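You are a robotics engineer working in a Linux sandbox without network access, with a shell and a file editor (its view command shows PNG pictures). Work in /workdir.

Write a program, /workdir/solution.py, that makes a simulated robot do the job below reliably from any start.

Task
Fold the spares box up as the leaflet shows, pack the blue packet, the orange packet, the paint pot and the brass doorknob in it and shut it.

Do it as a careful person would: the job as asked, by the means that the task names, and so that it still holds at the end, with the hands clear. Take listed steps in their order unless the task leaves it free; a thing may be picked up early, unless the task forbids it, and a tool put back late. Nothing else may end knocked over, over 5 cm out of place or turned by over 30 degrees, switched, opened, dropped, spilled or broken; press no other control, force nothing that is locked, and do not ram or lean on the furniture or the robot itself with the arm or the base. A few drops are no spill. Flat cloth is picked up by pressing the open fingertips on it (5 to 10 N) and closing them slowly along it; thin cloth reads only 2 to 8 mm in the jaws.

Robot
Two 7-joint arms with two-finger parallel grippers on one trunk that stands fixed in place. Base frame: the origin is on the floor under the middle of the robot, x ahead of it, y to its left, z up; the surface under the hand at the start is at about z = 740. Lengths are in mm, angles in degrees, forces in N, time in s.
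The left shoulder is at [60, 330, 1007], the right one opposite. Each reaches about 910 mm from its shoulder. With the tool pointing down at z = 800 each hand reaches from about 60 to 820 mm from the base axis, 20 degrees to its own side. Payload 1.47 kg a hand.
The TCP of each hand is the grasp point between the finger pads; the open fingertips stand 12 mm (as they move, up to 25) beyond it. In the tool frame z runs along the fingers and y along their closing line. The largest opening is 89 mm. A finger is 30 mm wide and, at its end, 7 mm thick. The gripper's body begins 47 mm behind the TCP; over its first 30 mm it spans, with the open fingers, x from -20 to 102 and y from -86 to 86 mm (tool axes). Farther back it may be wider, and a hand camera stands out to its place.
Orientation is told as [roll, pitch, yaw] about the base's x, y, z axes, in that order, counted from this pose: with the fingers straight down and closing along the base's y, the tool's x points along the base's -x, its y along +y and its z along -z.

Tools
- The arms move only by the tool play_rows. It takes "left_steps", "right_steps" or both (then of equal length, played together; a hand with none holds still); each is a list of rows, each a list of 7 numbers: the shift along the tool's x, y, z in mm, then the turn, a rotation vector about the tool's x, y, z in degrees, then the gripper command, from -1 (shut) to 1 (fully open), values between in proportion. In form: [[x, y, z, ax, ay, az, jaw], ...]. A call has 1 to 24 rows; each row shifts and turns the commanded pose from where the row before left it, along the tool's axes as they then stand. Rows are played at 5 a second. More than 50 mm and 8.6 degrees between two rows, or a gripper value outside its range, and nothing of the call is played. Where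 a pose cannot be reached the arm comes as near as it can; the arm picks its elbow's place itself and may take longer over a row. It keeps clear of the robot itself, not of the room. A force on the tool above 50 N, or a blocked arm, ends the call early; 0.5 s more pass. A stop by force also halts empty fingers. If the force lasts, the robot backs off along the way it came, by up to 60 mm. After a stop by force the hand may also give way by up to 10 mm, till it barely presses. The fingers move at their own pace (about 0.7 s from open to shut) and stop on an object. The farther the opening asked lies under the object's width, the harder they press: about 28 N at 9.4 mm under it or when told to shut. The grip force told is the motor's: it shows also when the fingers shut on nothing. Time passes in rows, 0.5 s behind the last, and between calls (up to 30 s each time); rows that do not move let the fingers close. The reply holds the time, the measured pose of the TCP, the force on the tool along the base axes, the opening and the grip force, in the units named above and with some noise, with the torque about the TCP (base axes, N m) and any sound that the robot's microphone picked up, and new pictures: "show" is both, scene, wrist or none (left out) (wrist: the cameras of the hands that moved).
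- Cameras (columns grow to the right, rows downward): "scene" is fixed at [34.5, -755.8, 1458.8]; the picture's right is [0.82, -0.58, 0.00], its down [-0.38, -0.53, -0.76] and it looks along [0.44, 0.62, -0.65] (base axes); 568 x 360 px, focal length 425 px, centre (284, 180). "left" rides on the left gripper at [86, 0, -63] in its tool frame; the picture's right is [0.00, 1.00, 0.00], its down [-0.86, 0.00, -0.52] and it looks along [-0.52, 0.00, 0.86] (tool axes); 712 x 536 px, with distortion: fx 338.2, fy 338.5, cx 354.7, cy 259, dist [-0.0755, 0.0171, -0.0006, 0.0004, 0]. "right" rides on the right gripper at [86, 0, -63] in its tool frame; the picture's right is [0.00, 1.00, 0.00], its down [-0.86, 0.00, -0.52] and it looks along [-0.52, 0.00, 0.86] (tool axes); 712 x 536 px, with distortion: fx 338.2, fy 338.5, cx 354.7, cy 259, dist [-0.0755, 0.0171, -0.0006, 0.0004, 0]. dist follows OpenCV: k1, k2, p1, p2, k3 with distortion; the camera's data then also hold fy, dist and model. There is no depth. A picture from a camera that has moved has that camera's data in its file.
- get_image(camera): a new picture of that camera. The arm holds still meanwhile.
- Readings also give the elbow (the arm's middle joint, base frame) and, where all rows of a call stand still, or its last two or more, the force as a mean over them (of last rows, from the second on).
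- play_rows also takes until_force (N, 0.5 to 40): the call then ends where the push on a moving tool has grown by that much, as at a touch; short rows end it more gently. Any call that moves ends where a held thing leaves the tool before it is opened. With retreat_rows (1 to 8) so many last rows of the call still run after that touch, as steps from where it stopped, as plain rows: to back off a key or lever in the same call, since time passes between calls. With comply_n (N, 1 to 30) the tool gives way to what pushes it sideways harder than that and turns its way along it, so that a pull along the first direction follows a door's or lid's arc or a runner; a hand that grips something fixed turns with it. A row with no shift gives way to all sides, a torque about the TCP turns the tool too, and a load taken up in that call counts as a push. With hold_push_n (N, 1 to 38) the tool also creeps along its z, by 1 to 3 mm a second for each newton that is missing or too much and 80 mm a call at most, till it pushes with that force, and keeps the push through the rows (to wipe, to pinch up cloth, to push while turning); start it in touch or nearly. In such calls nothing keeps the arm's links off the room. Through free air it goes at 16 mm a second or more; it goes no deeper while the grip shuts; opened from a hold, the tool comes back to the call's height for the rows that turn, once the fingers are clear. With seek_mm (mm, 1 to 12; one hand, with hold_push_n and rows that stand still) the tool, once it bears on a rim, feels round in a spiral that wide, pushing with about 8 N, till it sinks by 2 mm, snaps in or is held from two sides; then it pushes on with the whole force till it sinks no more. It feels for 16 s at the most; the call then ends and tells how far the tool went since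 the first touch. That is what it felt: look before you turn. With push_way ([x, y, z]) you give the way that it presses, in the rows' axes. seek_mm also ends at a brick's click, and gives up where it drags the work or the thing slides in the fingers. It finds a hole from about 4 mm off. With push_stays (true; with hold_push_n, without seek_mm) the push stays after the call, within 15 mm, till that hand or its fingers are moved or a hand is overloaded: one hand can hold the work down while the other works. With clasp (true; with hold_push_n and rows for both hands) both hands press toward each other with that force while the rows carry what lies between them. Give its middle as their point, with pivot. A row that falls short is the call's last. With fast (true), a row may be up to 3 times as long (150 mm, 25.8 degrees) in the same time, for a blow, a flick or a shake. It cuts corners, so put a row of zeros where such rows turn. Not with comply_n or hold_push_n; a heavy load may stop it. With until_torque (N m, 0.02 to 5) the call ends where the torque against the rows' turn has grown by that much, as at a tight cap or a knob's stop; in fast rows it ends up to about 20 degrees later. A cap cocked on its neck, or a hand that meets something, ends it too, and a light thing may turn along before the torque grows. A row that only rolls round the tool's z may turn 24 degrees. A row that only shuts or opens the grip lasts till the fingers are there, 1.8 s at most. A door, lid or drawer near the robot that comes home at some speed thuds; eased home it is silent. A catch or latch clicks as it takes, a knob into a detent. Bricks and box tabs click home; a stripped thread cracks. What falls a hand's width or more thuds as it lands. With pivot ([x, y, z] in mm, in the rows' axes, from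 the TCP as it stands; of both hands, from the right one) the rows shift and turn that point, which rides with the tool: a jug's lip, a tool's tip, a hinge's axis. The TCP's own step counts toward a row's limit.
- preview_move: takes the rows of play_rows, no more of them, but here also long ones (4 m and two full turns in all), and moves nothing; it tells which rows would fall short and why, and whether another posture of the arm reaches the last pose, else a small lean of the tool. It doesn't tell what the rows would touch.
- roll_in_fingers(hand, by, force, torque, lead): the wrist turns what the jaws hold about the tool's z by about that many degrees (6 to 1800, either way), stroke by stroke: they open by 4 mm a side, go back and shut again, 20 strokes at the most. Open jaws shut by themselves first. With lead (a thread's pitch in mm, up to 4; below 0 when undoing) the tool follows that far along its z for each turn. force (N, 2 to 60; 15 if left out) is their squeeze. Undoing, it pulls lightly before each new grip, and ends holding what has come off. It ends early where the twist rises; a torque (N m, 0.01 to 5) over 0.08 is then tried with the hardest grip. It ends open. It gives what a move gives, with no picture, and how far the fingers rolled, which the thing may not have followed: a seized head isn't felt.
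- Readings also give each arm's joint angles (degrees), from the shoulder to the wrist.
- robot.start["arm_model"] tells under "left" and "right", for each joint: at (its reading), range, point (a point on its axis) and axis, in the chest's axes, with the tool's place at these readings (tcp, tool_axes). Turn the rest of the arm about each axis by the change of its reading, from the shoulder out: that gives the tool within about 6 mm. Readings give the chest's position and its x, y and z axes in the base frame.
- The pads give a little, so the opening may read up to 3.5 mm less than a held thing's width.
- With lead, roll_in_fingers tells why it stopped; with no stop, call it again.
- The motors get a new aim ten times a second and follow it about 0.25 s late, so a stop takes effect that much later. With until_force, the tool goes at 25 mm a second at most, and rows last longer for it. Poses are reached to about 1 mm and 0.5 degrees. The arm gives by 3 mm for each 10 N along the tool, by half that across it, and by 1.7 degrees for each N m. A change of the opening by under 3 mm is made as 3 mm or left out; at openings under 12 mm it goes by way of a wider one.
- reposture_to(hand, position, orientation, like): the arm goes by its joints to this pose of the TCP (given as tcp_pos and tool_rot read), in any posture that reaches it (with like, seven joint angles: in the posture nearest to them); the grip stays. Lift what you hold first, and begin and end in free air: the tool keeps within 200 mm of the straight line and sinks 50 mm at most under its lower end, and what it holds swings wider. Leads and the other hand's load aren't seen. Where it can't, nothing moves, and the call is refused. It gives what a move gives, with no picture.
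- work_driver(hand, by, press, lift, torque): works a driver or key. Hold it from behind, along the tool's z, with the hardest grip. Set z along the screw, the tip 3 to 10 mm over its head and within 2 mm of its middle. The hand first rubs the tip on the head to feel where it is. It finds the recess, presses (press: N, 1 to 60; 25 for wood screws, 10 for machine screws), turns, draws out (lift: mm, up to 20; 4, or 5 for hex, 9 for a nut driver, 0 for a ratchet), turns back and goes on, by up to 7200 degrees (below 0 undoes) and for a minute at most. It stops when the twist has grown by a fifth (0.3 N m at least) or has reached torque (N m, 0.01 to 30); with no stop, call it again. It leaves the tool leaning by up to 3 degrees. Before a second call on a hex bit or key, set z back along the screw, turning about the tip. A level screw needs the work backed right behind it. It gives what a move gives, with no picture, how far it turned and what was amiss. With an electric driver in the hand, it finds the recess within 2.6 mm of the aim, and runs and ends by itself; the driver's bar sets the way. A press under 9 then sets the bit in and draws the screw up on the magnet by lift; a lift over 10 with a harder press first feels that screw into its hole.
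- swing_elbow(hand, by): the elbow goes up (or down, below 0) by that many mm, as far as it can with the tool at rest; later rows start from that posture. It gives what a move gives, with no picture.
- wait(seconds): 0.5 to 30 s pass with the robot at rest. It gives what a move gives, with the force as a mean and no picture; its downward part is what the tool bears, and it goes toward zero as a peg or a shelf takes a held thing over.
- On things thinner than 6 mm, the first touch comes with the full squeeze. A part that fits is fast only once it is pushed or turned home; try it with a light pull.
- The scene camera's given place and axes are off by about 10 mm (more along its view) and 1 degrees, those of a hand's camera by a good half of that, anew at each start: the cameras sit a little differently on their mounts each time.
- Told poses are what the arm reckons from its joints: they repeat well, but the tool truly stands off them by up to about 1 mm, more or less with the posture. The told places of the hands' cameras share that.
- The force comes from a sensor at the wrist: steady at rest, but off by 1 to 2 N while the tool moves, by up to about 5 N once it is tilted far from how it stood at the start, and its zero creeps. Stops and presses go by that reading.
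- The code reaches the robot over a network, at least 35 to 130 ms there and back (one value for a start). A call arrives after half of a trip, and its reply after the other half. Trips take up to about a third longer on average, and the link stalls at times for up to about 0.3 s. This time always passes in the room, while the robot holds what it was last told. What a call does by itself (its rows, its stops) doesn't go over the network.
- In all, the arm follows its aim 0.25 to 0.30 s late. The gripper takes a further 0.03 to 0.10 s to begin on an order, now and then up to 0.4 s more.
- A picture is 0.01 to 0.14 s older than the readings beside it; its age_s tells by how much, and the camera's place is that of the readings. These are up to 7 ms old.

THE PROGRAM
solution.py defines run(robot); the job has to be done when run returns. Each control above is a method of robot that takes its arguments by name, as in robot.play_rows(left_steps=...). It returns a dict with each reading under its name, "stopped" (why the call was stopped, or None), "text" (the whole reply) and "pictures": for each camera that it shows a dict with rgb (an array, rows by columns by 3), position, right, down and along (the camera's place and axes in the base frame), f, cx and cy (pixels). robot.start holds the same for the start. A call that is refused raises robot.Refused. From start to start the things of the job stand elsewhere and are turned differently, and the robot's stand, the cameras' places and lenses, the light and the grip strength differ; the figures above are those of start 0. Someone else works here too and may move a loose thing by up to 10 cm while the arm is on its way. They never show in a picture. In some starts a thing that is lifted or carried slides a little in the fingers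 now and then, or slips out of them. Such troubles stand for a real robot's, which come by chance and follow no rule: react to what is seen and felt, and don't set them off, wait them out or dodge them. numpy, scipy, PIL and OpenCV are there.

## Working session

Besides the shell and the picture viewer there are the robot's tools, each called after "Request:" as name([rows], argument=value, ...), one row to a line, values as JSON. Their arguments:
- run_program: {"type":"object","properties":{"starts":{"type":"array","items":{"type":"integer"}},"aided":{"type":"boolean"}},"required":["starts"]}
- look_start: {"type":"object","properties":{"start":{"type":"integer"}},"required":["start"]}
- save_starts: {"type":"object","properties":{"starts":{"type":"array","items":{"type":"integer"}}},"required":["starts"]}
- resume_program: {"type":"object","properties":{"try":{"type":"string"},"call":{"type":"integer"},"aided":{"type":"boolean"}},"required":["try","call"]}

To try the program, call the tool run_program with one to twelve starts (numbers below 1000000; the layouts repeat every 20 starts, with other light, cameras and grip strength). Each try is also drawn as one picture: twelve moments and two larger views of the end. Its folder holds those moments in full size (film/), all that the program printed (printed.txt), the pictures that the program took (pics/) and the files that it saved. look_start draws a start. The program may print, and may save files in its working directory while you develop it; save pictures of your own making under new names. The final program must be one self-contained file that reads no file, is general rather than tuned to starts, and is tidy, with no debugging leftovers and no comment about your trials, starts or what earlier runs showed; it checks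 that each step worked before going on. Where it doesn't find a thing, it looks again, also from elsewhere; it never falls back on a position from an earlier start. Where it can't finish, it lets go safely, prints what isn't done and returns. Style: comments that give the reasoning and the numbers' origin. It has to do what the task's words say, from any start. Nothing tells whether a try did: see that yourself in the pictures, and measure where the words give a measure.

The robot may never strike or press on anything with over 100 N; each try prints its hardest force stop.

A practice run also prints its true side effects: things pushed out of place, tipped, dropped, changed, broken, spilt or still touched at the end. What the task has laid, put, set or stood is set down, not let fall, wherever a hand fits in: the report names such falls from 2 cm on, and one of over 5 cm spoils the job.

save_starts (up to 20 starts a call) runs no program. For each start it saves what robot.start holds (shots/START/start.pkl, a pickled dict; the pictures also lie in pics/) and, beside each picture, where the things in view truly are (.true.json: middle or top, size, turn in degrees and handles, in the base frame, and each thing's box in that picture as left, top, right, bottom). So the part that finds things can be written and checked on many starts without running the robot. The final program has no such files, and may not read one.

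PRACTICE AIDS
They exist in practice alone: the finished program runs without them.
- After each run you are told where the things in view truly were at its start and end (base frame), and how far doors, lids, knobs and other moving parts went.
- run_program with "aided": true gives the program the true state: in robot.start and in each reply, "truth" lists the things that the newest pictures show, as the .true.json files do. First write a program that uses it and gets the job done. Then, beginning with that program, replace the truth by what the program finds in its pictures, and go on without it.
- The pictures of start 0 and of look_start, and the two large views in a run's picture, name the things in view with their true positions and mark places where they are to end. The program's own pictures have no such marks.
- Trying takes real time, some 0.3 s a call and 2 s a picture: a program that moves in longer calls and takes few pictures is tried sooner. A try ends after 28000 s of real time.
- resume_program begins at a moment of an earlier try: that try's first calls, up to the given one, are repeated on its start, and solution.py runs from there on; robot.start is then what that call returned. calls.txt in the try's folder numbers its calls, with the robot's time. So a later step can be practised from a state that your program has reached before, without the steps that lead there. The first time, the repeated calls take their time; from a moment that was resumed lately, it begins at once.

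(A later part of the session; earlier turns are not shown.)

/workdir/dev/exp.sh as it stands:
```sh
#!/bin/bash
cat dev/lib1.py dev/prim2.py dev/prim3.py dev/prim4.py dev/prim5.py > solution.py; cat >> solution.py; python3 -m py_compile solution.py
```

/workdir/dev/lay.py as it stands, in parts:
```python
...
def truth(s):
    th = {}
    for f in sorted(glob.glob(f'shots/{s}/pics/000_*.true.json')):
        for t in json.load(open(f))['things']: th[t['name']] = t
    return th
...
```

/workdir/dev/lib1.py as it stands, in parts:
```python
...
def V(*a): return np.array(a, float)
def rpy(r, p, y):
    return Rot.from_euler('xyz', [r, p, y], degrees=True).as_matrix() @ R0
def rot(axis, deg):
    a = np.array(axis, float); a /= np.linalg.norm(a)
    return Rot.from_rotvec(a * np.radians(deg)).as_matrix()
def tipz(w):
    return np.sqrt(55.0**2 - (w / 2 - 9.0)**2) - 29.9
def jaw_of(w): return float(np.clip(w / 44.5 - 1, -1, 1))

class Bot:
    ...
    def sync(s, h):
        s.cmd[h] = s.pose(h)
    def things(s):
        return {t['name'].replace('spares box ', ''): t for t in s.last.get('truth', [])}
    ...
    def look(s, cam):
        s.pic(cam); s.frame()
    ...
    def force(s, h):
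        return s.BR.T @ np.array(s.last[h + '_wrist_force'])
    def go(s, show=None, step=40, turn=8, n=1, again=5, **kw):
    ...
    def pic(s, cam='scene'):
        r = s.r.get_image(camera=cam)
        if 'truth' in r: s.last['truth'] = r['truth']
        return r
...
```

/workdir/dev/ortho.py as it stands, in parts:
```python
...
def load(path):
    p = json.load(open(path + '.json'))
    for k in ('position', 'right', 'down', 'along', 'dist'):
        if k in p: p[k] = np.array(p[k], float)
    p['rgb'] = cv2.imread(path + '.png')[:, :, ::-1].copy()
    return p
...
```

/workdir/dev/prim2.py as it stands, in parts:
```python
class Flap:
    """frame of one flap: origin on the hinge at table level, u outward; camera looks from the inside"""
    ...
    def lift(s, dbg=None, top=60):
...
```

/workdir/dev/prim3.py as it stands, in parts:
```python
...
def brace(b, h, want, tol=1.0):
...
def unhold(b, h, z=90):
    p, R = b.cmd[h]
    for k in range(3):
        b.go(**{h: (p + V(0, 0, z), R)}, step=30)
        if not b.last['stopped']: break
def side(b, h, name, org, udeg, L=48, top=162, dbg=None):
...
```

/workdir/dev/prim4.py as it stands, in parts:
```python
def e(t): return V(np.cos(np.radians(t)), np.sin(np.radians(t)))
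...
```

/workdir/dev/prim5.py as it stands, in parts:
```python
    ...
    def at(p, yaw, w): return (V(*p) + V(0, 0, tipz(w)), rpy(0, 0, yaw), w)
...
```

```bash
cd /workdir; cat > dev/prim6.py <<'EOF'
def lidrep(b, t, hands=('left', 'right')):
    b.pic('scene'); th = b.things()
    print(t, *[f"{h[0]} {b.force(h).round(1)} w{b.last[h + '_width']}" for h in hands], *[th.get(n, {}).get('now') for n in ('back wall', 'lid', 'lid flap', 'left lid wing', 'right lid wing')], th.get('front wall', {}).get('pivot'), b.last['stopped'] or '')
def lidlift(b):
    b.go(right=b.at((0, -95, 130), rpy(0, 0, 90), 60), left=b.at((0, 380, 110), rpy(0, 0, 180), 40)); b.go(left=b.at((0, 380, 110), rpy(0, 0, 90), 40))
    b.go(right=b.at((0, -95, 58), rot(X, 10) @ rpy(0, 0, 90), 60)); b.bias = b.force('right'); b.hf = 22; brace(b, 'right', None)
    L = 223
    f = Flap(b, 'left', 'back wall', (0, 91.6), 90, L, True); f.W = 40; f.N = 7.5
    f.go([f.side(L + 35, 70, 0, 3), f.side(L + 35, 5, 0, 3)], step=48)
    f.lift(None, 0)
    def under(th, al, ov, pre):
        E = V(0, 1.5) + L * e(th) + 1.5 * e(th - 90); P = E - ov * e(max(90 - al, th)) - pre * e(-al)
        return f.side(*P, al)
    f.go([under(3, 10, 4.5, 4), under(5, 24, 5, 3), under(8, 42, 8, 1), under(15, 50, 18, 0)]); lidrep(b, 15)
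    f.go([under(th, al, 25, 0) for th, al in ((30, 50), (45, 48), (60, 40), (75, 28))]); lidrep(b, 75); f.du = 0
    return f
def lpush(f, phi, r, al):
    c = min(0, 30 * e(-al) @ e(phi))
    return f.side(*(V(0, 49.6) + r * e(90 + phi) + (1.5 - c) * e(phi)), al)
def two(b, P, lam, w):
    """right hand, lower fingertip's pad edge at P=(y,z)"""
    c = V(*P) + w / 2 * e(lam)
    return b.at((0, *c), rot(X, lam) @ rpy(0, 0, 180), w)
def wfor(P, lam, phi):
    return (1.5 - e(phi) @ (V(*P) - V(91.6, 49.6))) / (e(phi) @ e(lam))
def tuck(b, f):
    f.go([lpush(f, phi, r, al) for phi, r, al in ((0, 140, 25), (20, 120, 30), (40, 100, 40), (50, 90, 45))], step=20); lidrep(b, 50)
    unhold(b, 'right', 10); b.go(right=b.at((0, -200, 90), rpy(0, 0, 90), 60)); b.go(right=b.at((0, -200, 130), rpy(0, 0, 180), 60))
    f.go([lpush(f, phi, r, al) for phi, r, al in ((60, 80, 50), (68, 72, 50), (73, 70, 50))], step=10); lidrep(b, 73)
    b.go(right=[two(b, (-150, 105), 25, 51), two(b, (-108, 95), 25, 51), two(b, (-104, 79), 25, 51)], step=20); lidrep(b, 'over')
    f.go([f.side(-20, 110, 50), f.side(25, 80, 50), f.side(16, 38, 50)], step=20); lidrep(b, 'left off')
    f.go(f.side(1, 38, 50), step=4); lidrep(b, 'back')
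    for P, w in (((-92, 74), 51), ((-79, 70), 51), ((-79, 59), 52), ((-79, 59), 40), ((-79, 59), 29)):
        b.go(right=two(b, P, 25, w), n=4, show='wrist'); lidrep(b, P)
    U = V(-79, 59) + 29 * e(25)
    b.go(right=[two(b, U - 29 * e(8), 8, 29), two(b, U - 60 * e(8), 8, 60)], n=3); lidrep(b, 'open')
    b.go(right=two(b, V(U[0], 45) - 60 * e(8), 8, 60), step=4, until_force=12); b.sync('right'); lidrep(b, 'press')
    b.last = b.r.wait(seconds=4); print(b.last['text'][-200:] if 'click' in b.last['text'] else '')
    b.go(right=two(b, V(U[0], 140) - 60 * e(8), 8, 60), step=15); lidrep(b, 'free')
    f.go(f.side(60, 60, 50)); b.r.wait(seconds=10); lidrep(b, 'later'); b.pic('right')
EOF
sed -i 's#dev/prim5.py#dev/prim5.py dev/prim6.py#' dev/exp.sh
dev/exp.sh <<'EOF'
def run(robot):
    np.set_printoptions(suppress=True)
    b = Bot(robot); b.hf = 25; b.look('right'); print(b.Bp, b.yaw)
    b.w['left'] = 40; b.w['right'] = 40
    f = lidlift(b); tuck(b, f)
EOF
```

```text
(no output)
```

Request:
resume_program(try="034_start4", call=239, aided=true)

```text
start 4: the program ran to its end; ended at 516 s after 54 calls; force stops 0; side effects: spares box flap is still touched; picture: runs/035_start4/film.png
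truly, at the start (base frame, mm): spares box middle [361.0, 74.0, 741.0], turned 3.0 degrees; blue packet middle [402.0, -390.0, 751.0], turned 38.0 degrees; spares box inside top [361.0, 76.0, 743.0], turned 3.0 degrees; orange packet middle [581.0, -309.0, 752.0], turned 142.0 degrees; paint pot middle [476.0, -292.0, 758.0], turned -107.0 degrees; brass doorknob middle [450.0, -218.0, 755.0], turned 112.0 degrees; spares box right front ear middle [477.0, -38.0, 741.0], turned to -0.0 degrees (shut 90.0, open 0.0); spares box right side middle [472.0, 79.0, 741.0], turned to 0.0 degrees (shut 90.0, open 0.0); spares box front wall middle [366.0, -42.0, 741.0], turned to -0.0 degrees (shut 90.0, open 0.0); spares box wall top middle [368.0, -69.0, 741.0], turned to -0.0 degrees (shut 90.0, open 0.0); spares box inner wall middle [369.0, -96.0, 741.0], turned to 0.0 degrees (shut 90.0, open 0.0); spares box right back ear middle [466.0, 194.0, 741.0], turned to 0.0 degrees (shut 90.0, open 0.0); spares box left front ear middle [256.0, -48.0, 741.0], turned to -0.0 degrees (shut 90.0, open 0.0); spares box back wall middle [356.0, 190.0, 741.0], turned to -0.0 degrees (shut 90.0, open 0.0); spares box left side middle [251.0, 69.0, 741.0], turned to 0.0 degrees (shut 90.0, open 0.0); spares box left back ear middle [246.0, 184.0, 741.0], turned to 0.0 degrees (shut 90.0, open 0.0)
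truly, at the end (base frame, mm): spares box middle [400.0, -9.0, 741.0], turned -5.0 degrees; paint pot middle [431.0, -47.0, 761.0], turned 159.0 degrees; spares box lid flap middle [394.0, -78.0, 887.0], turned to 7.0 degrees (shut 90.0, open 0.0); spares box back wall middle [409.0, 85.0, 766.0], turned to 83.2 degrees (shut 90.0, open 0.0); spares box wall top middle [393.0, -98.0, 790.0], turned to 89.9 degrees (shut 90.0, open 0.0); spares box right back ear middle [468.0, 74.0, 766.0], turned to 89.1 degrees (shut 90.0, open 0.0); spares box lid middle [402.0, 14.0, 834.0], turned to 65.6 degrees (shut 90.0, open 0.0); spares box inner wall middle [393.0, -94.0, 766.0], turned to 89.3 degrees (shut 90.0, open 0.0); spares box front wall middle [392.0, -101.0, 766.0], turned to 89.4 degrees (shut 90.0, open 0.0); spares box right front ear middle [450.0, -103.0, 766.0], turned to 89.6 degrees (shut 90.0, open 0.0); spares box left lid wing middle [323.0, 8.0, 820.0], turned to 99.1 degrees (shut 90.0, open 0.0); spares box right lid wing middle [481.0, -6.0, 820.0], turned to 96.6 degrees (shut 90.0, open 0.0); spares box left side middle [314.0, -2.0, 766.0], turned to 90.0 degrees (shut 90.0, open 0.0); spares box right side middle [487.0, -17.0, 766.0], turned to 89.2 degrees (shut 90.0, open 0.0); spares box leaflet middle [726.0, 301.0, 873.0], turned -84.0 degrees
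truly, parts that move: spares box right front ear turns from 90 (shut) to 0 (open) degrees: -0 at the start, -0 to 89.6 on the way, 89.6 at the end; spares box right side turns from 90 (shut) to 0 (open) degrees: 0 at the start, 0 to 89.2 on the way, 89.2 at the end; spares box front wall turns from 90 (shut) to 0 (open) degrees: -0 at the start, -0 to 90.5 on the way, 89.4 at the end; spares box wall top turns from 90 (shut) to 0 (open) degrees: -0 at the start, -0 to 89.9 on the way, 89.9 at the end; spares box inner wall turns from 90 (shut) to 0 (open) degrees: 0 at the start, 0 to 90.9 on the way, 89.3 at the end; spares box right back ear turns from 90 (shut) to 0 (open) degrees: 0 at the start, 0 to 90 on the way, 89.1 at the end; spares box left front ear turns from 90 (shut) to 0 (open) degrees: -0 at the start, -0 to -0 on the way, -0 at the end; spares box back wall turns from 90 (shut) to 0 (open) degrees: -0 at the start, -0.1 to 90.5 on the way, 83.2 at the end
[399.   -9.6 740. ] -4.990814527442571
  du 3.2 dz 0.1
  pre 6.9 [223.7  -0.1   0.1] [6.4 0.8 2.7] [-1.8  6.1 22.5] None
  level [222.2  -0.1   0.3] [ 6.3 -0.   1.2] [-2.   6.5 22.8] None
15 l [ 0.   0.7 -1.6] w39.3 r [-6.3 -2.1 22.7] w62.4 None 7.3 60.5 100.7 98.5 [391.0, -101.0, 741.0] 
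75 l [-0.2  0.2 -1.6] w39.6 r [-6.6 -1.7 22.3] w62.4 65.0 12.2 60.5 100.7 None [391.0, -101.0, 741.0] 
50 l [-3.7 10.3 14.1] w40.8 r [-7.8 -6.3 22.9] w61.6 78.9 59.8 24.8 100.6 None [391.0, -101.0, 741.0] 
73 l [-0.3 -0.2  1.3] w39.6 r [-0.  -0.6 -0.9] w58.8 90.5 64.9 36.3 100.5 None None 
over l [-0.5 -0.  -0.8] w39.6 r [ 0.3 -0.8 -0.7] w51.2 88.0 73.1 37.1 100.5 None [391.0, -101.0, 741.0] 
left off l [-0.1 -0.  -1.2] w39.6 r [-1.  -0.6 -1. ] w51.2 88.2 73.0 37.1 100.5 None [391.0, -101.0, 741.0] 
back l [-0.2  0.5 -1.2] w39.6 r [-1.1 -0.4 -1.3] w51.2 88.2 73.0 37.1 100.5 None [391.0, -101.0, 741.0] 
(-92, 74) l [-1.2  8.6 -0.4] w39.6 r [ -1.  -11.5   3.9] w54.0 85.4 76.2 40.8 100.5 98.2 [394.0, -98.0, 742.0] 
(-79, 70) l [-2.5 19.8  0.8] w40.4 r [ -0.5 -22.3   8. ] w56.8 85.8 78.4 43.1 100.1 97.8 [396.0, -93.0, 749.0] 
(-79, 59) l [-3.3 24.5  1.3] w40.8 r [ -0.4 -26.9   8.2] w58.0 86.5 84.6 36.3 99.3 96.8 [397.0, -92.0, 757.0] 
(-79, 59) l [-1.9 20.8  0.6] w40.4 r [ -0.1 -23.6   7.1] w55.2 86.3 82.8 33.6 99.2 96.8 [396.0, -92.0, 747.0] 
(-79, 59) l [-1.2 17.7  0.4] w40.4 r [  1.1 -14.7   4.3] w55.2 86.3 81.5 32.8 99.2 96.8 [396.0, -93.0, 742.0] 
open l [ 0.1  5.3 -0.8] w39.6 r [ 0.1 -4.   0.3] w60.5 89.1 82.9 1.2 99.1 96.6 [392.0, -97.0, 741.0] 
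press l [-1.5  3.4 -0.3] w39.6 r [-0.5 -3.6  2.6] w60.1 87.3 92.0 -11.0 99.1 96.6 [393.0, -97.0, 741.0] stopped in row 7 (right hand): the force on the tool changed by as much as was asked; the commanded pose now lies on the row's line, as far along as the tool got

free l [-0.6  1.1 -1.2] w39.6 r [-0.6 -0.1 -1.1] w59.1 83.3 65.6 6.9 99.1 96.6 [392.0, -101.0, 741.0] 
later l [-0.4  0.1 -1.3] w39.6 r [-0.9 -0.1 -0.8] w59.1 83.2 65.6 7.0 99.1 96.6 [392.0, -101.0, 741.0]
```

```bash
cd /workdir; sed -n 240,268p runs/035_start4/calls.txt | tr '\n' ';'; ls runs/035_start4/pics/*.png | head -20 | xargs -n1 basename | tr '\n' ' '; cat dev/ortho.py
```

```text
240 440.0 s get_image;241 443.1 s play_rows;242 444.5 s play_rows;243 445.5 s play_rows;244 447.4 s play_rows;245 448.6 s play_rows;246 449.5 s play_rows;247 451.6 s play_rows;248 452.4 s play_rows;249 453.9 s play_rows;250 454.9 s play_rows;251 455.9 s play_rows;252 457.2 s play_rows;253 459.0 s play_rows;254 460.3 s play_rows;255 462.9 s play_rows;256 463.0 s get_image;257 465.2 s play_rows;258 465.3 s get_image;259 468.0 s play_rows;260 468.1 s get_image;261 469.6 s play_rows;262 470.4 s play_rows;263 471.7 s play_rows;264 474.7 s play_rows;265 476.2 s play_rows;266 476.3 s get_image;267 478.5 s play_rows;268 478.6 s get_image;289_right.png 306_scene.png 308_scene.png 310_scene.png 316_scene.png 318_scene.png 320_scene.png 322_scene.png 323_right.png 324_scene.png 325_right.png 326_scene.png 327_right.png 328_scene.png 329_right.png 330_scene.png 331_right.png 332_scene.png 334_scene.png 336_scene.png import numpy as np, cv2, pickle, json
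def project(pic, P):
    d = P - pic['position']
    z = d @ pic['along']; zz = np.where(z > 1, z, 1)
    x = d @ pic['right'] / zz; y = d @ pic['down'] / zz
    ok = z > 1
    if 'dist' in pic:
        k1, k2, p1, p2, k3 = pic['dist']; r2 = x*x + y*y
        ok &= r2 < 2.4
        g = 1 + r2*(k1 + r2*(k2 + r2*k3))
        x, y = x*g + 2*p1*x*y + p2*(r2 + 2*x*x), y*g + p1*(r2 + 2*y*y) + 2*p2*x*y
    u = pic['f']*x + pic['cx']; v = pic.get('fy', pic['f'])*y + pic['cy']
    return np.where(ok, u, -9), np.where(ok, v, -9)
def load(path):
    p = json.load(open(path + '.json'))
    for k in ('position', 'right', 'down', 'along', 'dist'):
        if k in p: p[k] = np.array(p[k], float)
    p['rgb'] = cv2.imread(path + '.png')[:, :, ::-1].copy()
    return p
if __name__ == '__main__':
    xs = np.arange(950, 50, -3.); ys = np.arange(750, -700, -3.)
    P = np.stack([*np.meshgrid(xs, ys, indexing='ij'), np.full((len(xs), len(ys)), 741.)], -1)
    out = []
    for s in range(20):
        d = pickle.load(open(f'shots/{s}/start.pkl', 'rb'))
        p = d['pictures']['scene']; u, v = project(p, P)
        im = cv2.remap(p['rgb'], u.astype('f4'), v.astype('f4'), cv2.INTER_LINEAR)
        for x in range(100, 950, 100): cv2.line(im, (0, int((950-x)/3)), (8, int((950-x)/3)), (255,255,0), 1); cv2.putText(im, str(x), (9, int((950-x)/3)+3), 0, .3, (255,255,0))
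        for y in (330, -330): cv2.circle(im, (int((750-y)/3), int((950-60)/3)), 20, (255,0,0), 1)
        cv2.putText(im, str(s), (440, 20), 0, .7, (255,0,0), 2)
        out.append(im)
    cv2.imwrite('a.png', np.vstack([np.hstack(out[r*4:r*4+4]) for r in range(5)])[:, :, ::-1])
```

View /workdir/runs/035_start4/pics/310_scene.png

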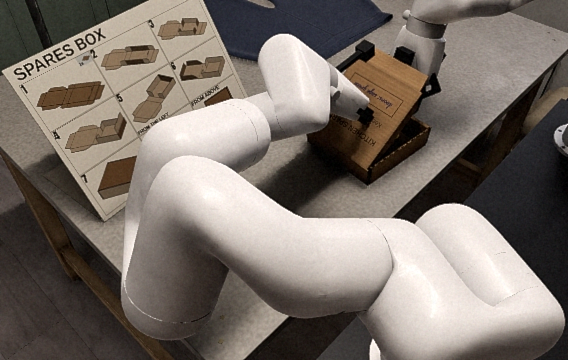

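```bash
cd /workdir; python3 - <<'E'
s=open('dev/prim6.py').read()
s=s.replace("((0, 140, 25), (20, 120, 30), (40, 100, 40), (50, 90, 45))], step=20); lidrep(b, 50)","((0, 140, 25), (22, 140, 30))], step=20); lidrep(b, 22)")
s=s.replace("for phi, r, al in ((60, 80, 50), (68, 72, 50), (73, 70, 50))","for phi, r, al in ((40, 125, 40), (55, 100, 50), (68, 75, 50), (73, 70, 50))")
open('dev/prim6.py','w').write(s)
E
dev/exp.sh <<'EOF'
def run(robot):
    np.set_printoptions(suppress=True)
    b = Bot(robot); b.hf = 25; b.Bp = V(399, -9.6, 740); b.BR = rot(Z, -5)
    b.w['left'] = 40; b.w['right'] = 60
    f = Flap(b, 'left', 'back wall', (0, 91.6), 90, 223, True); f.W = 40
    tuck(b, f)
EOF
```

```text
(no output)
```

Request:
resume_program(try="035_start4", call=257, aided=true)

```text
start 4: the program ran to its end; ended at 516 s after 35 calls; force stops 0; side effects: none; picture: runs/036_start4/film.png
truly, at the start (base frame, mm): spares box middle [361.0, 74.0, 741.0], turned 3.0 degrees; blue packet middle [402.0, -390.0, 751.0], turned 38.0 degrees; spares box inside top [361.0, 76.0, 743.0], turned 3.0 degrees; orange packet middle [581.0, -309.0, 752.0], turned 142.0 degrees; paint pot middle [476.0, -292.0, 758.0], turned -107.0 degrees; brass doorknob middle [450.0, -218.0, 755.0], turned 112.0 degrees; spares box right front ear middle [477.0, -38.0, 741.0], turned to -0.0 degrees (shut 90.0, open 0.0); spares box right side middle [472.0, 79.0, 741.0], turned to 0.0 degrees (shut 90.0, open 0.0); spares box front wall middle [366.0, -42.0, 741.0], turned to -0.0 degrees (shut 90.0, open 0.0); spares box wall top middle [368.0, -69.0, 741.0], turned to -0.0 degrees (shut 90.0, open 0.0); spares box inner wall middle [369.0, -96.0, 741.0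], turned to 0.0 degrees (shut 90.0, open 0.0); spares box right back ear middle [466.0, 194.0, 741.0], turned to 0.0 degrees (shut 90.0, open 0.0); spares box left front ear middle [256.0, -48.0, 741.0], turned to -0.0 degrees (shut 90.0, open 0.0); spares box back wall middle [356.0, 190.0, 741.0], turned to -0.0 degrees (shut 90.0, open 0.0); spares box left side middle [251.0, 69.0, 741.0], turned to 0.0 degrees (shut 90.0, open 0.0); spares box left back ear middle [246.0, 184.0, 741.0], turned to 0.0 degrees (shut 90.0, open 0.0)
truly, at the end (base frame, mm): spares box middle [399.0, -11.0, 741.0], turned -5.0 degrees; blue packet middle [369.0, 28.0, 754.0], turned -95.0 degrees; spares box inside top [399.0, -10.0, 743.0], turned -5.0 degrees; orange packet middle [435.0, 22.0, 755.0], turned 85.0 degrees; paint pot middle [430.0, -49.0, 761.0], turned 159.0 degrees; brass doorknob middle [363.0, -43.0, 758.0], turned 17.0 degrees; spares box back wall middle [407.0, 81.0, 766.0], turned to 87.6 degrees (shut 90.0, open 0.0); spares box wall top middle [391.0, -100.0, 790.0], turned to 88.2 degrees (shut 90.0, open 0.0); spares box right back ear middle [466.0, 71.0, 766.0], turned to 89.5 degrees (shut 90.0, open 0.0); spares box left back ear middle [348.0, 82.0, 765.0], turned to 89.4 degrees (shut 90.0, open 0.0); spares box inner wall middle [391.0, -96.0, 766.0], turned to 90.9 degrees (shut 90.0, open 0.0); spares box front wall middle [391.0, -103.0, 766.0], turned to 89.4 degrees (shut 90.0, open 0.0); spares box lid flap middle [392.0, -91.0, 763.0], turned to 85.1 degrees (shut 90.0, open 0.0); spares box lid middle [400.0, -4.0, 786.0], turned to 94.6 degrees (shut 90.0, open 0.0); spares box right front ear middle [448.0, -105.0, 766.0], turned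 to 89.6 degrees (shut 90.0, open 0.0); spares box left lid wing middle [321.0, 0.0, 768.0], turned to 100.3 degrees (shut 90.0, open 0.0)
truly, parts that move: spares box right front ear turns from 90 (shut) to 0 (open) degrees: -0 at the start, -0 to 89.6 on the way, 89.6 at the end; spares box right side turns from 90 (shut) to 0 (open) degrees: 0 at the start, 0 to 89.2 on the way, 89.2 at the end; spares box front wall turns from 90 (shut) to 0 (open) degrees: -0 at the start, -0 to 90.5 on the way, 89.4 at the end; spares box wall top turns from 90 (shut) to 0 (open) degrees: -0 at the start, -0 to 88.2 on the way, 88.2 at the end; spares box inner wall turns from 90 (shut) to 0 (open) degrees: 0 at the start, 0 to 91 on the way, 90.9 at the end; spares box right back ear turns from 90 (shut) to 0 (open) degrees: 0 at the start, 0 to 90.1 on the way, 89.5 at the end; spares box left front ear turns from 90 (shut) to 0 (open) degrees: -0 at the start, -0 to -0 on the way, -0 at the end; spares box back wall turns from 90 (shut) to 0 (open) degrees: -0 at the start, -0 to 90.5 on the way, 87.6 at the end
22 l [ 0.   0.9 -0.9] w39.6 r [-6.5 -1.8 22.7] w62.4 90.5 21.0 60.5 100.6 98.5 [391.0, -101.0, 741.0] 
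73 l [-1.   0.1  1.4] w39.6 r [-0.1 -0.5 -0.9] w60.1 90.5 70.7 60.4 100.5 98.4 None 
over l [-1.4  0.9  1. ] w39.6 r [-0.7 -0.1 -1.5] w50.8 90.5 70.5 60.4 100.5 98.4 [392.0, -101.0, 741.0] 
left off l [-0.5  0.2 -0.8] w39.6 r [-0.8  0.2 -1.4] w51.2 90.5 70.5 60.4 100.5 98.4 [392.0, -101.0, 741.0] 
back l [-0.6  0.1 -1.1] w39.6 r [-0.8  0.  -1.1] w51.2 90.5 70.5 60.4 100.5 98.4 [392.0, -101.0, 741.0] 
(-92, 74) l [-0.8  1.4 -1. ] w39.6 r [-0.6 -1.5 -1. ] w51.2 89.1 72.4 76.4 100.5 None [392.0, -101.0, 741.0] 
(-79, 70) l [-0.9  2.1 -1.4] w39.6 r [-0.1 -2.3 -1.1] w51.2 88.7 72.9 96.9 100.5 None [391.0, -101.0, 741.0] 
(-79, 59) l [-1.7  3.8 -0.9] w39.6 r [-1.3 -3.7 -0.4] w52.0 88.0 78.1 98.1 100.5 None [391.0, -101.0, 741.0] 
(-79, 59) l [-0.7  1.4 -1.1] w39.3 r [ 0.2 -1.7 -0.7] w39.6 89.0 80.1 101.5 100.5 None [391.0, -101.0, 741.0] 
(-79, 59) l [-0.5  1.1 -1.2] w39.3 r [-0.6 -1.3 -0.9] w29.6 89.1 82.7 102.7 100.5 None [391.0, -101.0, 741.0] 
open l [-0.4  1.1 -1.2] w39.6 r [-0.5  0.1 -0.3] w59.5 87.2 84.7 91.4 100.5 None [391.0, -103.0, 741.0] 
press l [-0.3  0.4 -1.1] w39.6 r [-0.3 -0.3  0.6] w59.5 87.6 94.6 85.1 None 98.2 [391.0, -103.0, 741.0] 

free l [-0.7  0.4 -1.2] w39.6 r [-0.2 -0.1 -0.8] w59.5 87.6 94.6 85.1 100.3 98.2 [391.0, -103.0, 741.0] 
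later l [-0.6  0.2 -1.4] w39.6 r [-0.3 -0.4 -1. ] w59.5 87.6 94.6 85.1 100.3 None [391.0, -103.0, 741.0]
```

```bash
cd /workdir; cat dev/lay.py; python3 dev/lay.py; python3 dev/ortho.py
```

```text
import json, glob, numpy as np
def truth(s):
    th = {}
    for f in sorted(glob.glob(f'shots/{s}/pics/000_*.true.json')):
        for t in json.load(open(f))['things']: th[t['name']] = t
    return th
if __name__ == '__main__':
    for s in range(20):
        th = truth(s); b = th['spares box']
        a = np.radians(b['yaw']); R = np.array([[np.cos(a), np.sin(a)], [-np.sin(a), np.cos(a)]])
        o = f"{s:2d} box {b['centre'][0]:4.0f} {b['centre'][1]:5.0f} {b['yaw']:4.0f} sz {b['size'][0]:.0f},{b['size'][1]:.0f} "
        l = th.get('spares box leaflet'); o += f"leaf {l['centre'][0]:.0f} {l['centre'][1]:4.0f} {l['yaw']:4.0f} " if l else 'leaf ?             '
        for n in ('blue packet', 'orange packet', 'paint pot', 'brass doorknob'):
            t = th.get(n)
            o += f"| {n[:3]} {t['centre'][0]:4.0f} {t['centre'][1]:5.0f} " if t else f'| {n[:3]}    ?     ? '
        print(o, [k for k in th if not k.startswith('spares') and k not in ('blue packet', 'orange packet', 'paint pot', 'brass doorknob')])
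 0 box  424   -71   11 sz 173,183 leaf 735  200  -88 | blu  622  -232 | ora  368  -450 | pai  613  -321 | bra  423  -282  []
 1 box  384   -38   16 sz 173,183 leaf ?             | blu  607  -370 | ora  577  -211 | pai  505  -300 | bra  416  -390  []
 2 box  411   221   12 sz 173,183 leaf ?             | blu  433  -122 | ora  338  -240 | pai  261   -43 | bra  339   -99  []
 3 box  484  -136   27 sz 173,183 leaf ?             | blu  485  -519 | ora  407  -416 | pai  573  -592 | bra  521  -420  []
 4 box  361    74    3 sz 173,183 leaf ?             | blu  402  -390 | ora  581  -309 | pai  476  -292 | bra  450  -218  []
 5 box  340   207   -1 sz 173,183 leaf 632  421  -80 | blu  424   -98 | ora  509  -212 | pai  317   -47 | bra  257   -86  []
 6 box  412   110    4 sz 173,183 leaf ?             | blu  434  -324 | ora  430  -229 | pai  245   -61 | bra  261  -203  []
 7 box  349   213   10 sz 173,183 leaf ?             | blu  403  -170 | ora  346   -52 | pai  476  -149 | bra  582   -33  []
 8 box  374   136    8 sz 173,183 leaf ?             | blu  351  -160 | ora  310  -248 | pai  246   -54 | bra  338   -87  []
 9 box  382    44   16 sz 173,183 leaf 698  191  -92 | blu  366  -435 | ora  473  -287 | pai  401  -204 | bra  350  -277  []
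10 box  329   220    2 sz 173,183 leaf ?             | blu  401   -95 | ora  458  -276 | pai  296  -163 | bra  275  -232  []
11 box  411    55   19 sz 173,183 leaf ?             | blu  486  -296 | ora  467  -187 | pai  432  -425 | bra  285  -185  []
12 box  400   136   23 sz 173,183 leaf ?             | blu  466  -208 | ora  262  -276 | pai  533  -169 | bra  366  -118  []
13 box  386    21  -28 sz 173,183 leaf ?             | blu  297  -275 | ora  396  -316 | pai  446  -419 | bra  564  -181  []
14 box  389   170   -8 sz 173,183 leaf ?             | blu  266  -100 | ora  421  -226 | pai  277  -198 | bra  397   -78  []
15 box  398   208   14 sz 173,183 leaf ?             | blu  317  -295 | ora  472  -150 | pai  297  -193 | bra  411   -43  []
16 box  448   -17   21 sz 173,183 leaf ?             | blu  481  -375 | ora  652  -366 | pai  406  -273 | bra  499  -309  []
17 box  375    12   15 sz 173,183 leaf ?             | blu  580  -334 | ora  617  -209 | pai  370  -455 | bra  425  -243  []
18 box  349   135    0 sz 173,183 leaf ?             | blu  279  -123 | ora  334  -225 | pai  584    -5 | bra  359  -305  []
19 box  401   130   -3 sz 173,183 leaf ?             | blu  417  -248 | ora  430  -153 | pai  319  -167 | bra  321   -76  []
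```

View /workdir/a.png

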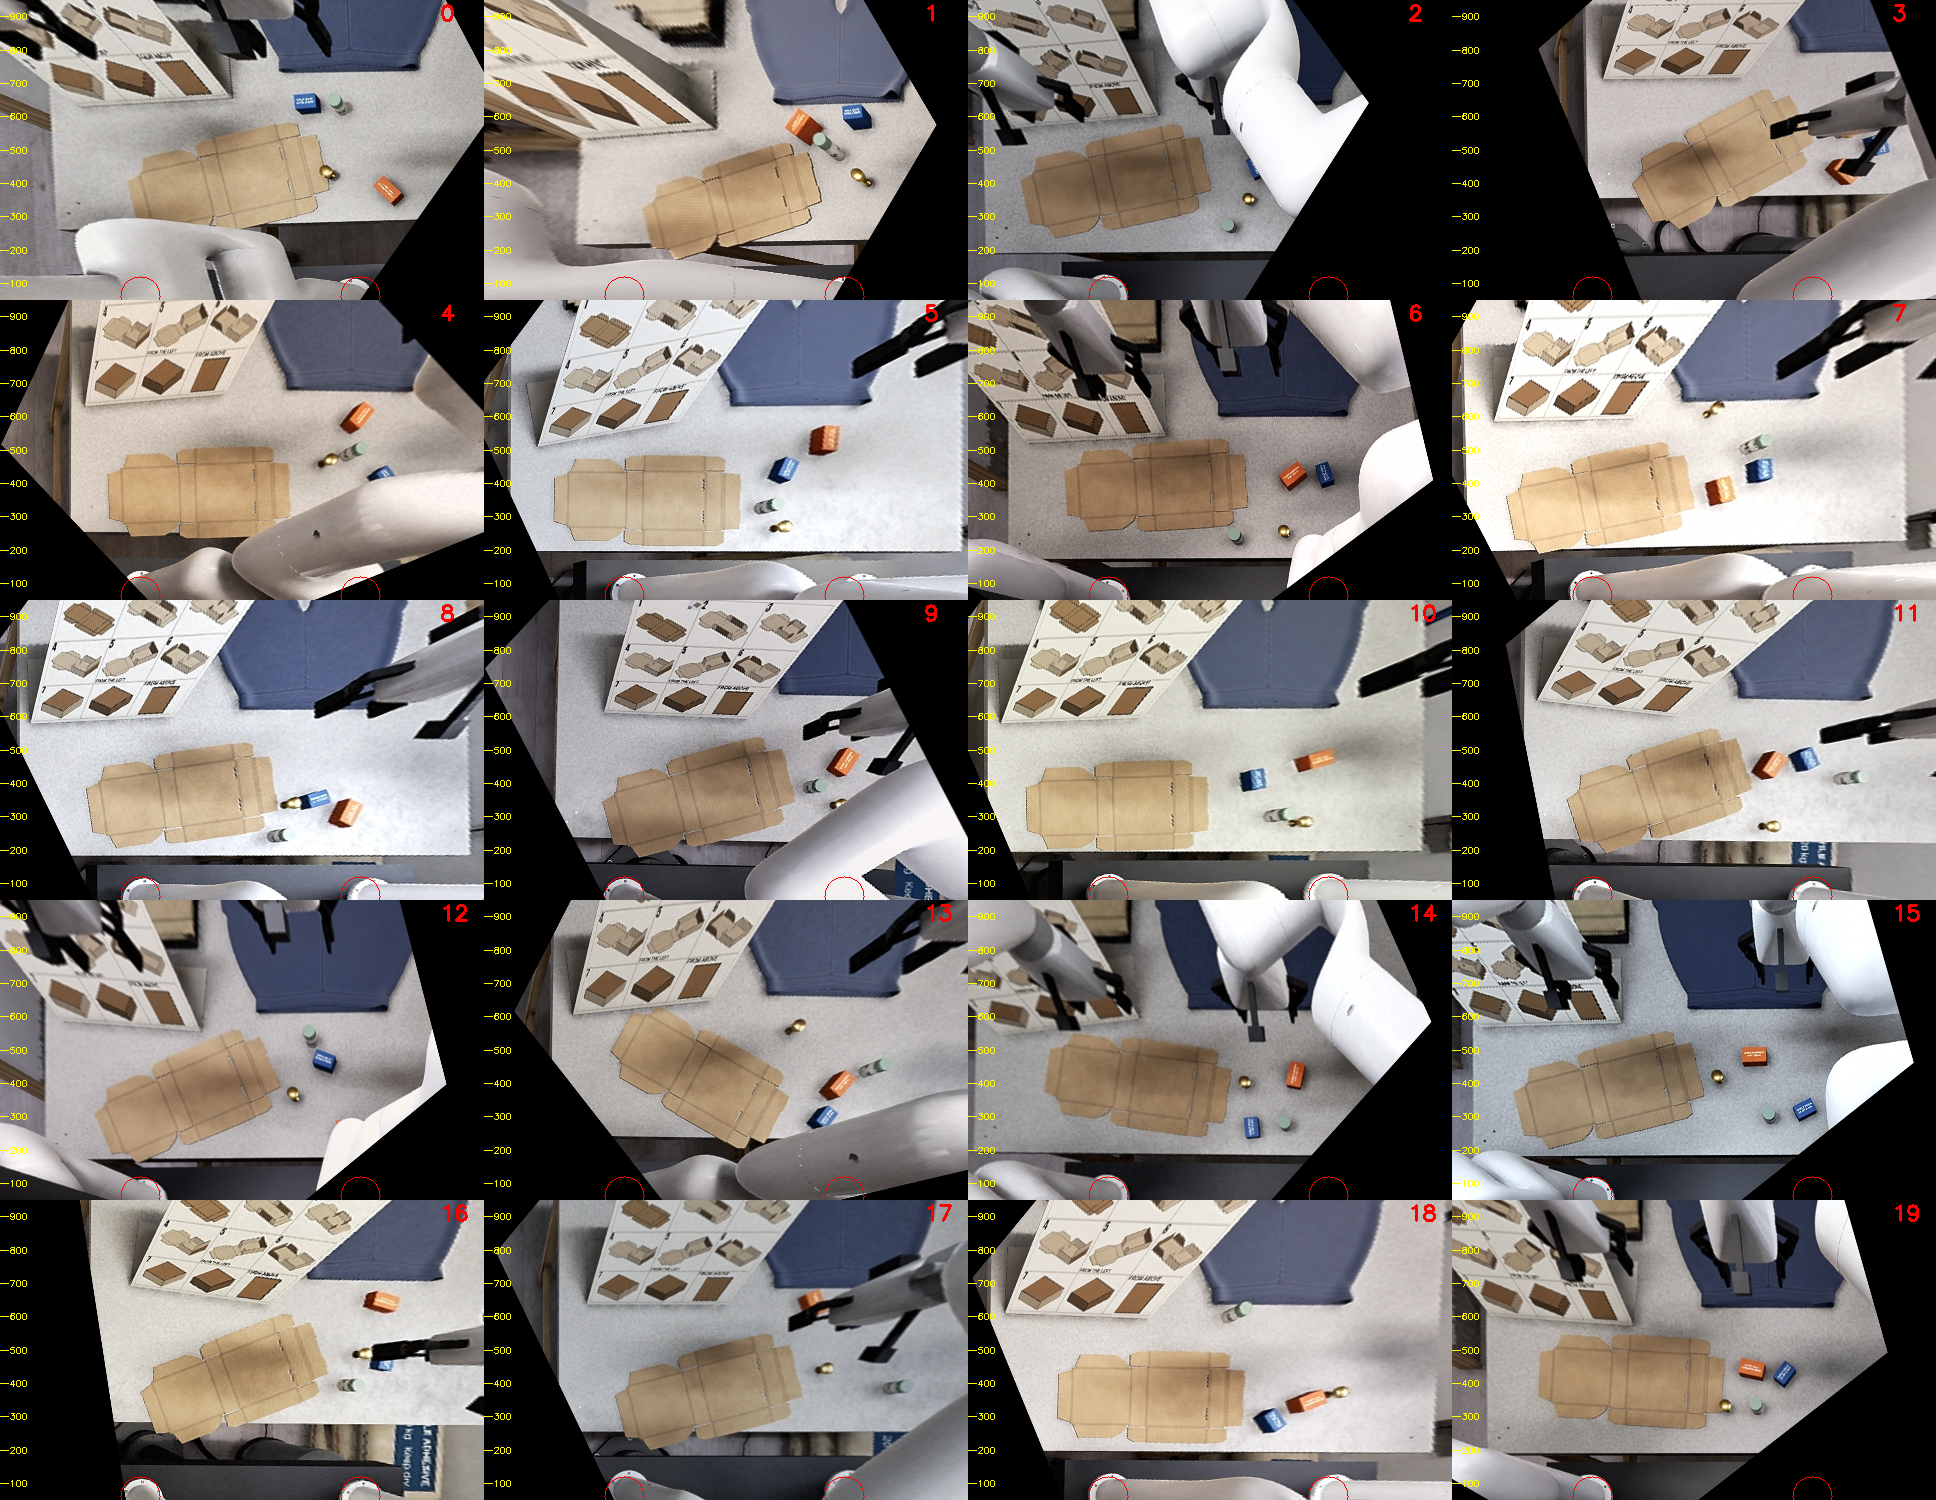

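```bash
cd /workdir; python3 - <<'E'
import pickle, numpy as np, sys
sys.path.insert(0,'dev')
from lay import truth
np.set_printoptions(suppress=True, precision=2, linewidth=200)
for s in range(20):
    d=pickle.load(open(f'shots/{s}/start.pkl','rb'))
    print(s, *[(np.round(d[h+'_tcp_pos']).astype(int).tolist(), np.round(d[h+'_tool_rot']).astype(int).tolist(), np.round(d[h+'_joint angles']).astype(int).tolist()) for h in ('left','right')], np.round(d['chest position']), np.round(d['pictures']['scene']['position']))
d=pickle.load(open('shots/0/start.pkl','rb'))
for h in ('left','right'):
    m=d['arm_model'][h]; print(h, {k:v for k,v in m.items() if k!='joints'})
    for j in m.get('joints',[]): print('  ',j)
for s in (0,5,9): print(truth(s)['spares box leaflet'])
E
```

```text
0 ([528, 28, 995], [0, 0, 0], [10, 18, 27, 92, -8, 72, -142]) ([438, -454, 1082], [0, 0, 0], [-75, -24, 45, 114, 17, 84, 146]) [   0.   -0. 1007.] [  34. -756. 1459.]
1 ([462, -22, 1005], [0, 0, 0], [25, 12, 18, 97, -4, 72, -136]) ([443, -463, 1016], [0, 0, 0], [-77, -23, 50, 123, 18, 74, 145]) [   0.   -0. 1007.] [  36. -873. 1086.]
2 ([413, 209, 1055], [0, 0, 0], [38, -22, -16, 123, -6, 78, -156]) ([443, -133, 1027], [0, 0, 0], [54, -10, -25, 117, -5, 72, -149]) [  -0.    0. 1007.] [  42. -308. 1661.]
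3 ([462, -31, 980], [0, 0, 0], [30, 13, 13, 99, -3, 68, -136]) ([282, -418, 996], [0, 0, 0], [-50, -53, 20, 151, 16, 81, 140]) [   0.   -0. 1007.] [ 314.  562. 1488.]
4 ([463, -4, 1067], [0, 0, 0], [31, 9, 10, 90, -2, 81, -139]) ([462, -433, 1031], [0, 0, 0], [-65, -18, 45, 119, 13, 74, 154]) [   0.   -0. 1007.] [  -1.  684. 1456.]
5 ([420, 195, 1057], [0, 0, 0], [38, -19, -15, 121, -5, 78, -155]) ([446, -124, 1041], [0, 0, 0], [43, -8, -14, 114, -2, 74, -150]) [  -0.   -0. 1007.] [  63.  910. 1407.]
6 ([455, 84, 994], [0, 0, 0], [28, -2, 4, 114, 0, 67, -148]) ([406, -222, 1083], [0, 0, 0], [79, -36, -44, 119, -24, 89, -139]) [  -0.   -0. 1007.] [-175. -416. 1595.]
7 ([418, 199, 1025], [0, 0, 0], [38, -20, -16, 126, -6, 73, -155]) ([428, -176, 1071], [0, 0, 0], [84, -26, -48, 115, -20, 83, -140]) [   0.    0. 1007.] [  53.  889. 1358.]
8 ([433, 162, 1025], [0, 0, 0], [40, -14, -14, 121, -3, 72, -153]) ([422, -299, 1025], [0, 0, 0], [65, -36, -47, 128, -26, 80, -151]) [   0.    0. 1007.] [ 118.  896. 1492.]
9 ([463, 0, 998], [0, 0, 0], [23, 9, 18, 101, -3, 70, -139]) ([408, -494, 1053], [0, 0, 0], [-68, -23, 35, 121, 13, 79, 142]) [  -0.   -0. 1007.] [ 226.  608. 1576.]
10 ([419, 197, 1082], [0, 0, 0], [64, -24, -35, 116, -13, 83, -147]) ([458, -258, 1006], [0, 0, 0], [87, -37, -62, 123, -33, 79, -142]) [   0.   -0. 1007.] [ 144.  965. 1412.]
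11 ([463, 8, 979], [0, 0, 0], [25, 8, 15, 105, -2, 67, -140]) ([409, -428, 1058], [0, 0, 0], [-61, -29, 36, 124, 17, 81, 148]) [   0.    0. 1007.] [ 277.  856. 1406.]
12 ([381, 91, 1064], [0, 0, 0], [50, -16, -11, 117, -3, 78, -140]) ([388, -255, 1082], [0, 0, 0], [75, -42, -41, 123, -27, 91, -139]) [   0.    0. 1007.] [-214. -427. 1528.]
13 ([462, 25, 1018], [0, 0, 0], [24, 5, 14, 102, -1, 72, -142]) ([421, -483, 1076], [0, 0, 0], [-66, -21, 35, 116, 12, 82, 146]) [   0.    0. 1007.] [  10.  743. 1399.]
14 ([442, 138, 1018], [0, 0, 0], [40, -10, -13, 119, -2, 71, -151]) ([412, -209, 1039], [0, 0, 0], [80, -34, -47, 124, -25, 81, -138]) [  -0.   -0. 1007.] [   5. -347. 1652.]
15 ([441, 139, 1030], [0, 0, 0], [40, -10, -13, 118, -2, 73, -151]) ([497, -257, 996], [0, 0, 0], [77, -14, -63, 118, -13, 69, -160]) [   0.   -0. 1007.] [-101. -314. 1677.]
16 ([462, -20, 1036], [0, 0, 0], [29, 11, 14, 92, -3, 77, -137]) ([452, -467, 974], [0, 0, 0], [-66, -15, 44, 127, 11, 64, 151]) [   0.   -0. 1007.] [ 385.  650. 1486.]
17 ([460, 57, 992], [0, 0, 0], [29, 2, 6, 111, 0, 67, -146]) ([425, -383, 1061], [0, 0, 0], [-60, -30, 40, 122, 19, 82, 153]) [   0.    0. 1007.] [ 236.  681. 1506.]
18 ([388, 51, 1064], [0, 0, 0], [33, -10, 7, 111, 1, 78, -141]) ([447, -337, 1004], [0, 0, 0], [70, -36, -57, 126, -30, 78, -154]) [  -0.   -0. 1007.] [ 116.  961. 1398.]
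19 ([484, 90, 1016], [0, 0, 0], [20, 2, 9, 107, 0, 72, -150]) ([404, -226, 1082], [0, 0, 0], [78, -37, -44, 119, -24, 89, -139]) [  -0.    0. 1007.] [ -92. -342. 1614.]
left {'at': [9.56, 17.58, 27.43, 92.11, -8.4, 72.35, -141.56], 'range': [[-175.0, 175.0], [-116.0, 118.0], [-175.0, 175.0], [-3.0, 181.0], [-175.0, 175.0], [-95.0, 178.0], [-175.0, 175.0]], 'point': [[60.0, 330.0, 0.0], [60.0, 330.0, 0.0], [147.3, 315.3, 279.3], [187.1, 284.1, 265.2], [467.9, 75.6, 234.5], [467.9, 75.6, 234.5], [527.5, 28.3, 137.5]], 'axis': [[0.0, 0.0, -1.0], [0.166, 0.9861, 0.0], [-0.2979, 0.0501, -0.9533], [0.5804, 0.8023, -0.1392], [-0.7464, 0.5925, 0.303], [0.6218, 0.7832, 0.0], [-0.0002, 0.0001, 1.0]], 'slides': [False, False, False, False, False, False, False], 'tcp': [527.5, 28.3, -12.3], 'tool_axes': [[-1.0, 0.0001, -0.0002], [0.0001, 1.0, -0.0001], [0.0002, -0.0001, -1.0]]}
right {'at': [-74.76, -24.42, 45.2, 113.77, 17.21, 84.18, 145.98], 'range': [[-175.0, 175.0], [-116.0, 118.0], [-175.0, 175.0], [-3.0, 181.0], [-175.0, 175.0], [-95.0, 178.0], [-175.0, 175.0]], 'point': [[60.0, -330.0, 0.0], [60.0, -330.0, 0.0], [28.2, -213.1, 266.8], [73.0, -235.8, 282.1], [374.4, -411.7, 321.4], [374.4, -411.7, 321.4], [437.5, -454.2, 224.4]], 'axis': [[0.0, 0.0, 1.0], [0.9648, 0.2629, 0.0], [-0.1087, 0.3989, 0.9105], [0.5099, 0.8086, -0.2934], [0.8247, -0.5565, -0.1005], [0.5595, 0.8289, 0.001], [0.0013, 0.0003, -1.0]], 'slides': [False, False, False, False, False, False, False], 'tcp': [437.7, -454.1, 74.6], 'tool_axes': [[-1.0, 0.0, -0.0013], [0.0, 1.0, 0.0003], [0.0013, 0.0003, -1.0]]}
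{'name': 'spares box leaflet', 'centre': [735.0, 200.0, 873.0], 'size': [420.0, 193.0, 265.0], 'yaw': -88.0, 'tilt': 0, 'foot_top_z': [740.0, 1005.0], 'box': [215, 12, 345, 140]}
{'name': 'spares box leaflet', 'centre': [632.0, 421.0, 873.0], 'size': [420.0, 193.0, 265.0], 'yaw': -80.0, 'tilt': 0, 'foot_top_z': [740.0, 1005.0], 'box': [24, 69, 225, 294]}
{'name': 'spares box leaflet', 'centre': [698.0, 191.0, 873.0], 'size': [420.0, 193.0, 265.0], 'yaw': -92.0, 'tilt': 0, 'foot_top_z': [740.0, 1005.0], 'box': [65, 0, 274, 233]}
```

```bash
cd /workdir; dev/exp.sh <<'EOF'
def run(robot):
    np.set_printoptions(suppress=True)
    b = Bot(robot)
    for h, p, y, like in (('left', [400, 250, 980], 90, [13, -20, 0, 125, 0, 75, -77]), ('right', [400, -250, 980], 180, [13, -20, 0, 125, 0, 75, 13])):
        b.last = robot.reposture_to(hand=h, position=p, orientation=[0, 0, y], like=like); b.sync(h)
        print(h, b.last['t'], b.last[h + '_joint angles'], b.last[h + '_tcp_pos'], b.last[h + '_tool_rot'])
    first = True
    for h, ys, cases in (('left', (0, 100, 200, 300, 380), ((180, 0, 50, 0), (180, -18, 50, 10), (90, 0, 0, 17), (90, 0, 52, 17), (270, 0, 52, 17))), ('right', (-120, -20), ((90, 0, 0, 17), (90, 0, 52, 17), (180, 0, 70, 5)))):
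        for yaw, lean, w, z in cases:
            out = []
            for y in ys:
                p0, Ra = b.cmd[h]; R = rot(Y, lean) @ rpy(0, 0, yaw)
                p = V(300, y, 740 + z) - R @ V(0, 0, tipz(w))
                rows = [[*map(float, Ra.T @ (p - p0)), *map(float, np.degrees(Rot.from_matrix(Ra.T @ R).as_rotvec() * 0.999)), jaw_of(w)]] + [[*map(float, R.T @ V(-10, 0, 0)), 0, 0, 0, jaw_of(w)]] * 20
                t = robot.preview_move(**{h + '_steps': rows})['text']
                if first: print(t[:900]); first = False
                import re
                m = re.search(r'[Rr]ows? (\d+)', t); out.append(310 - 10 * int(m.group(1)) if m else None)
            print(h, yaw, lean, w, dict(zip(ys, out)))
EOF
```

```text
(no output)
```

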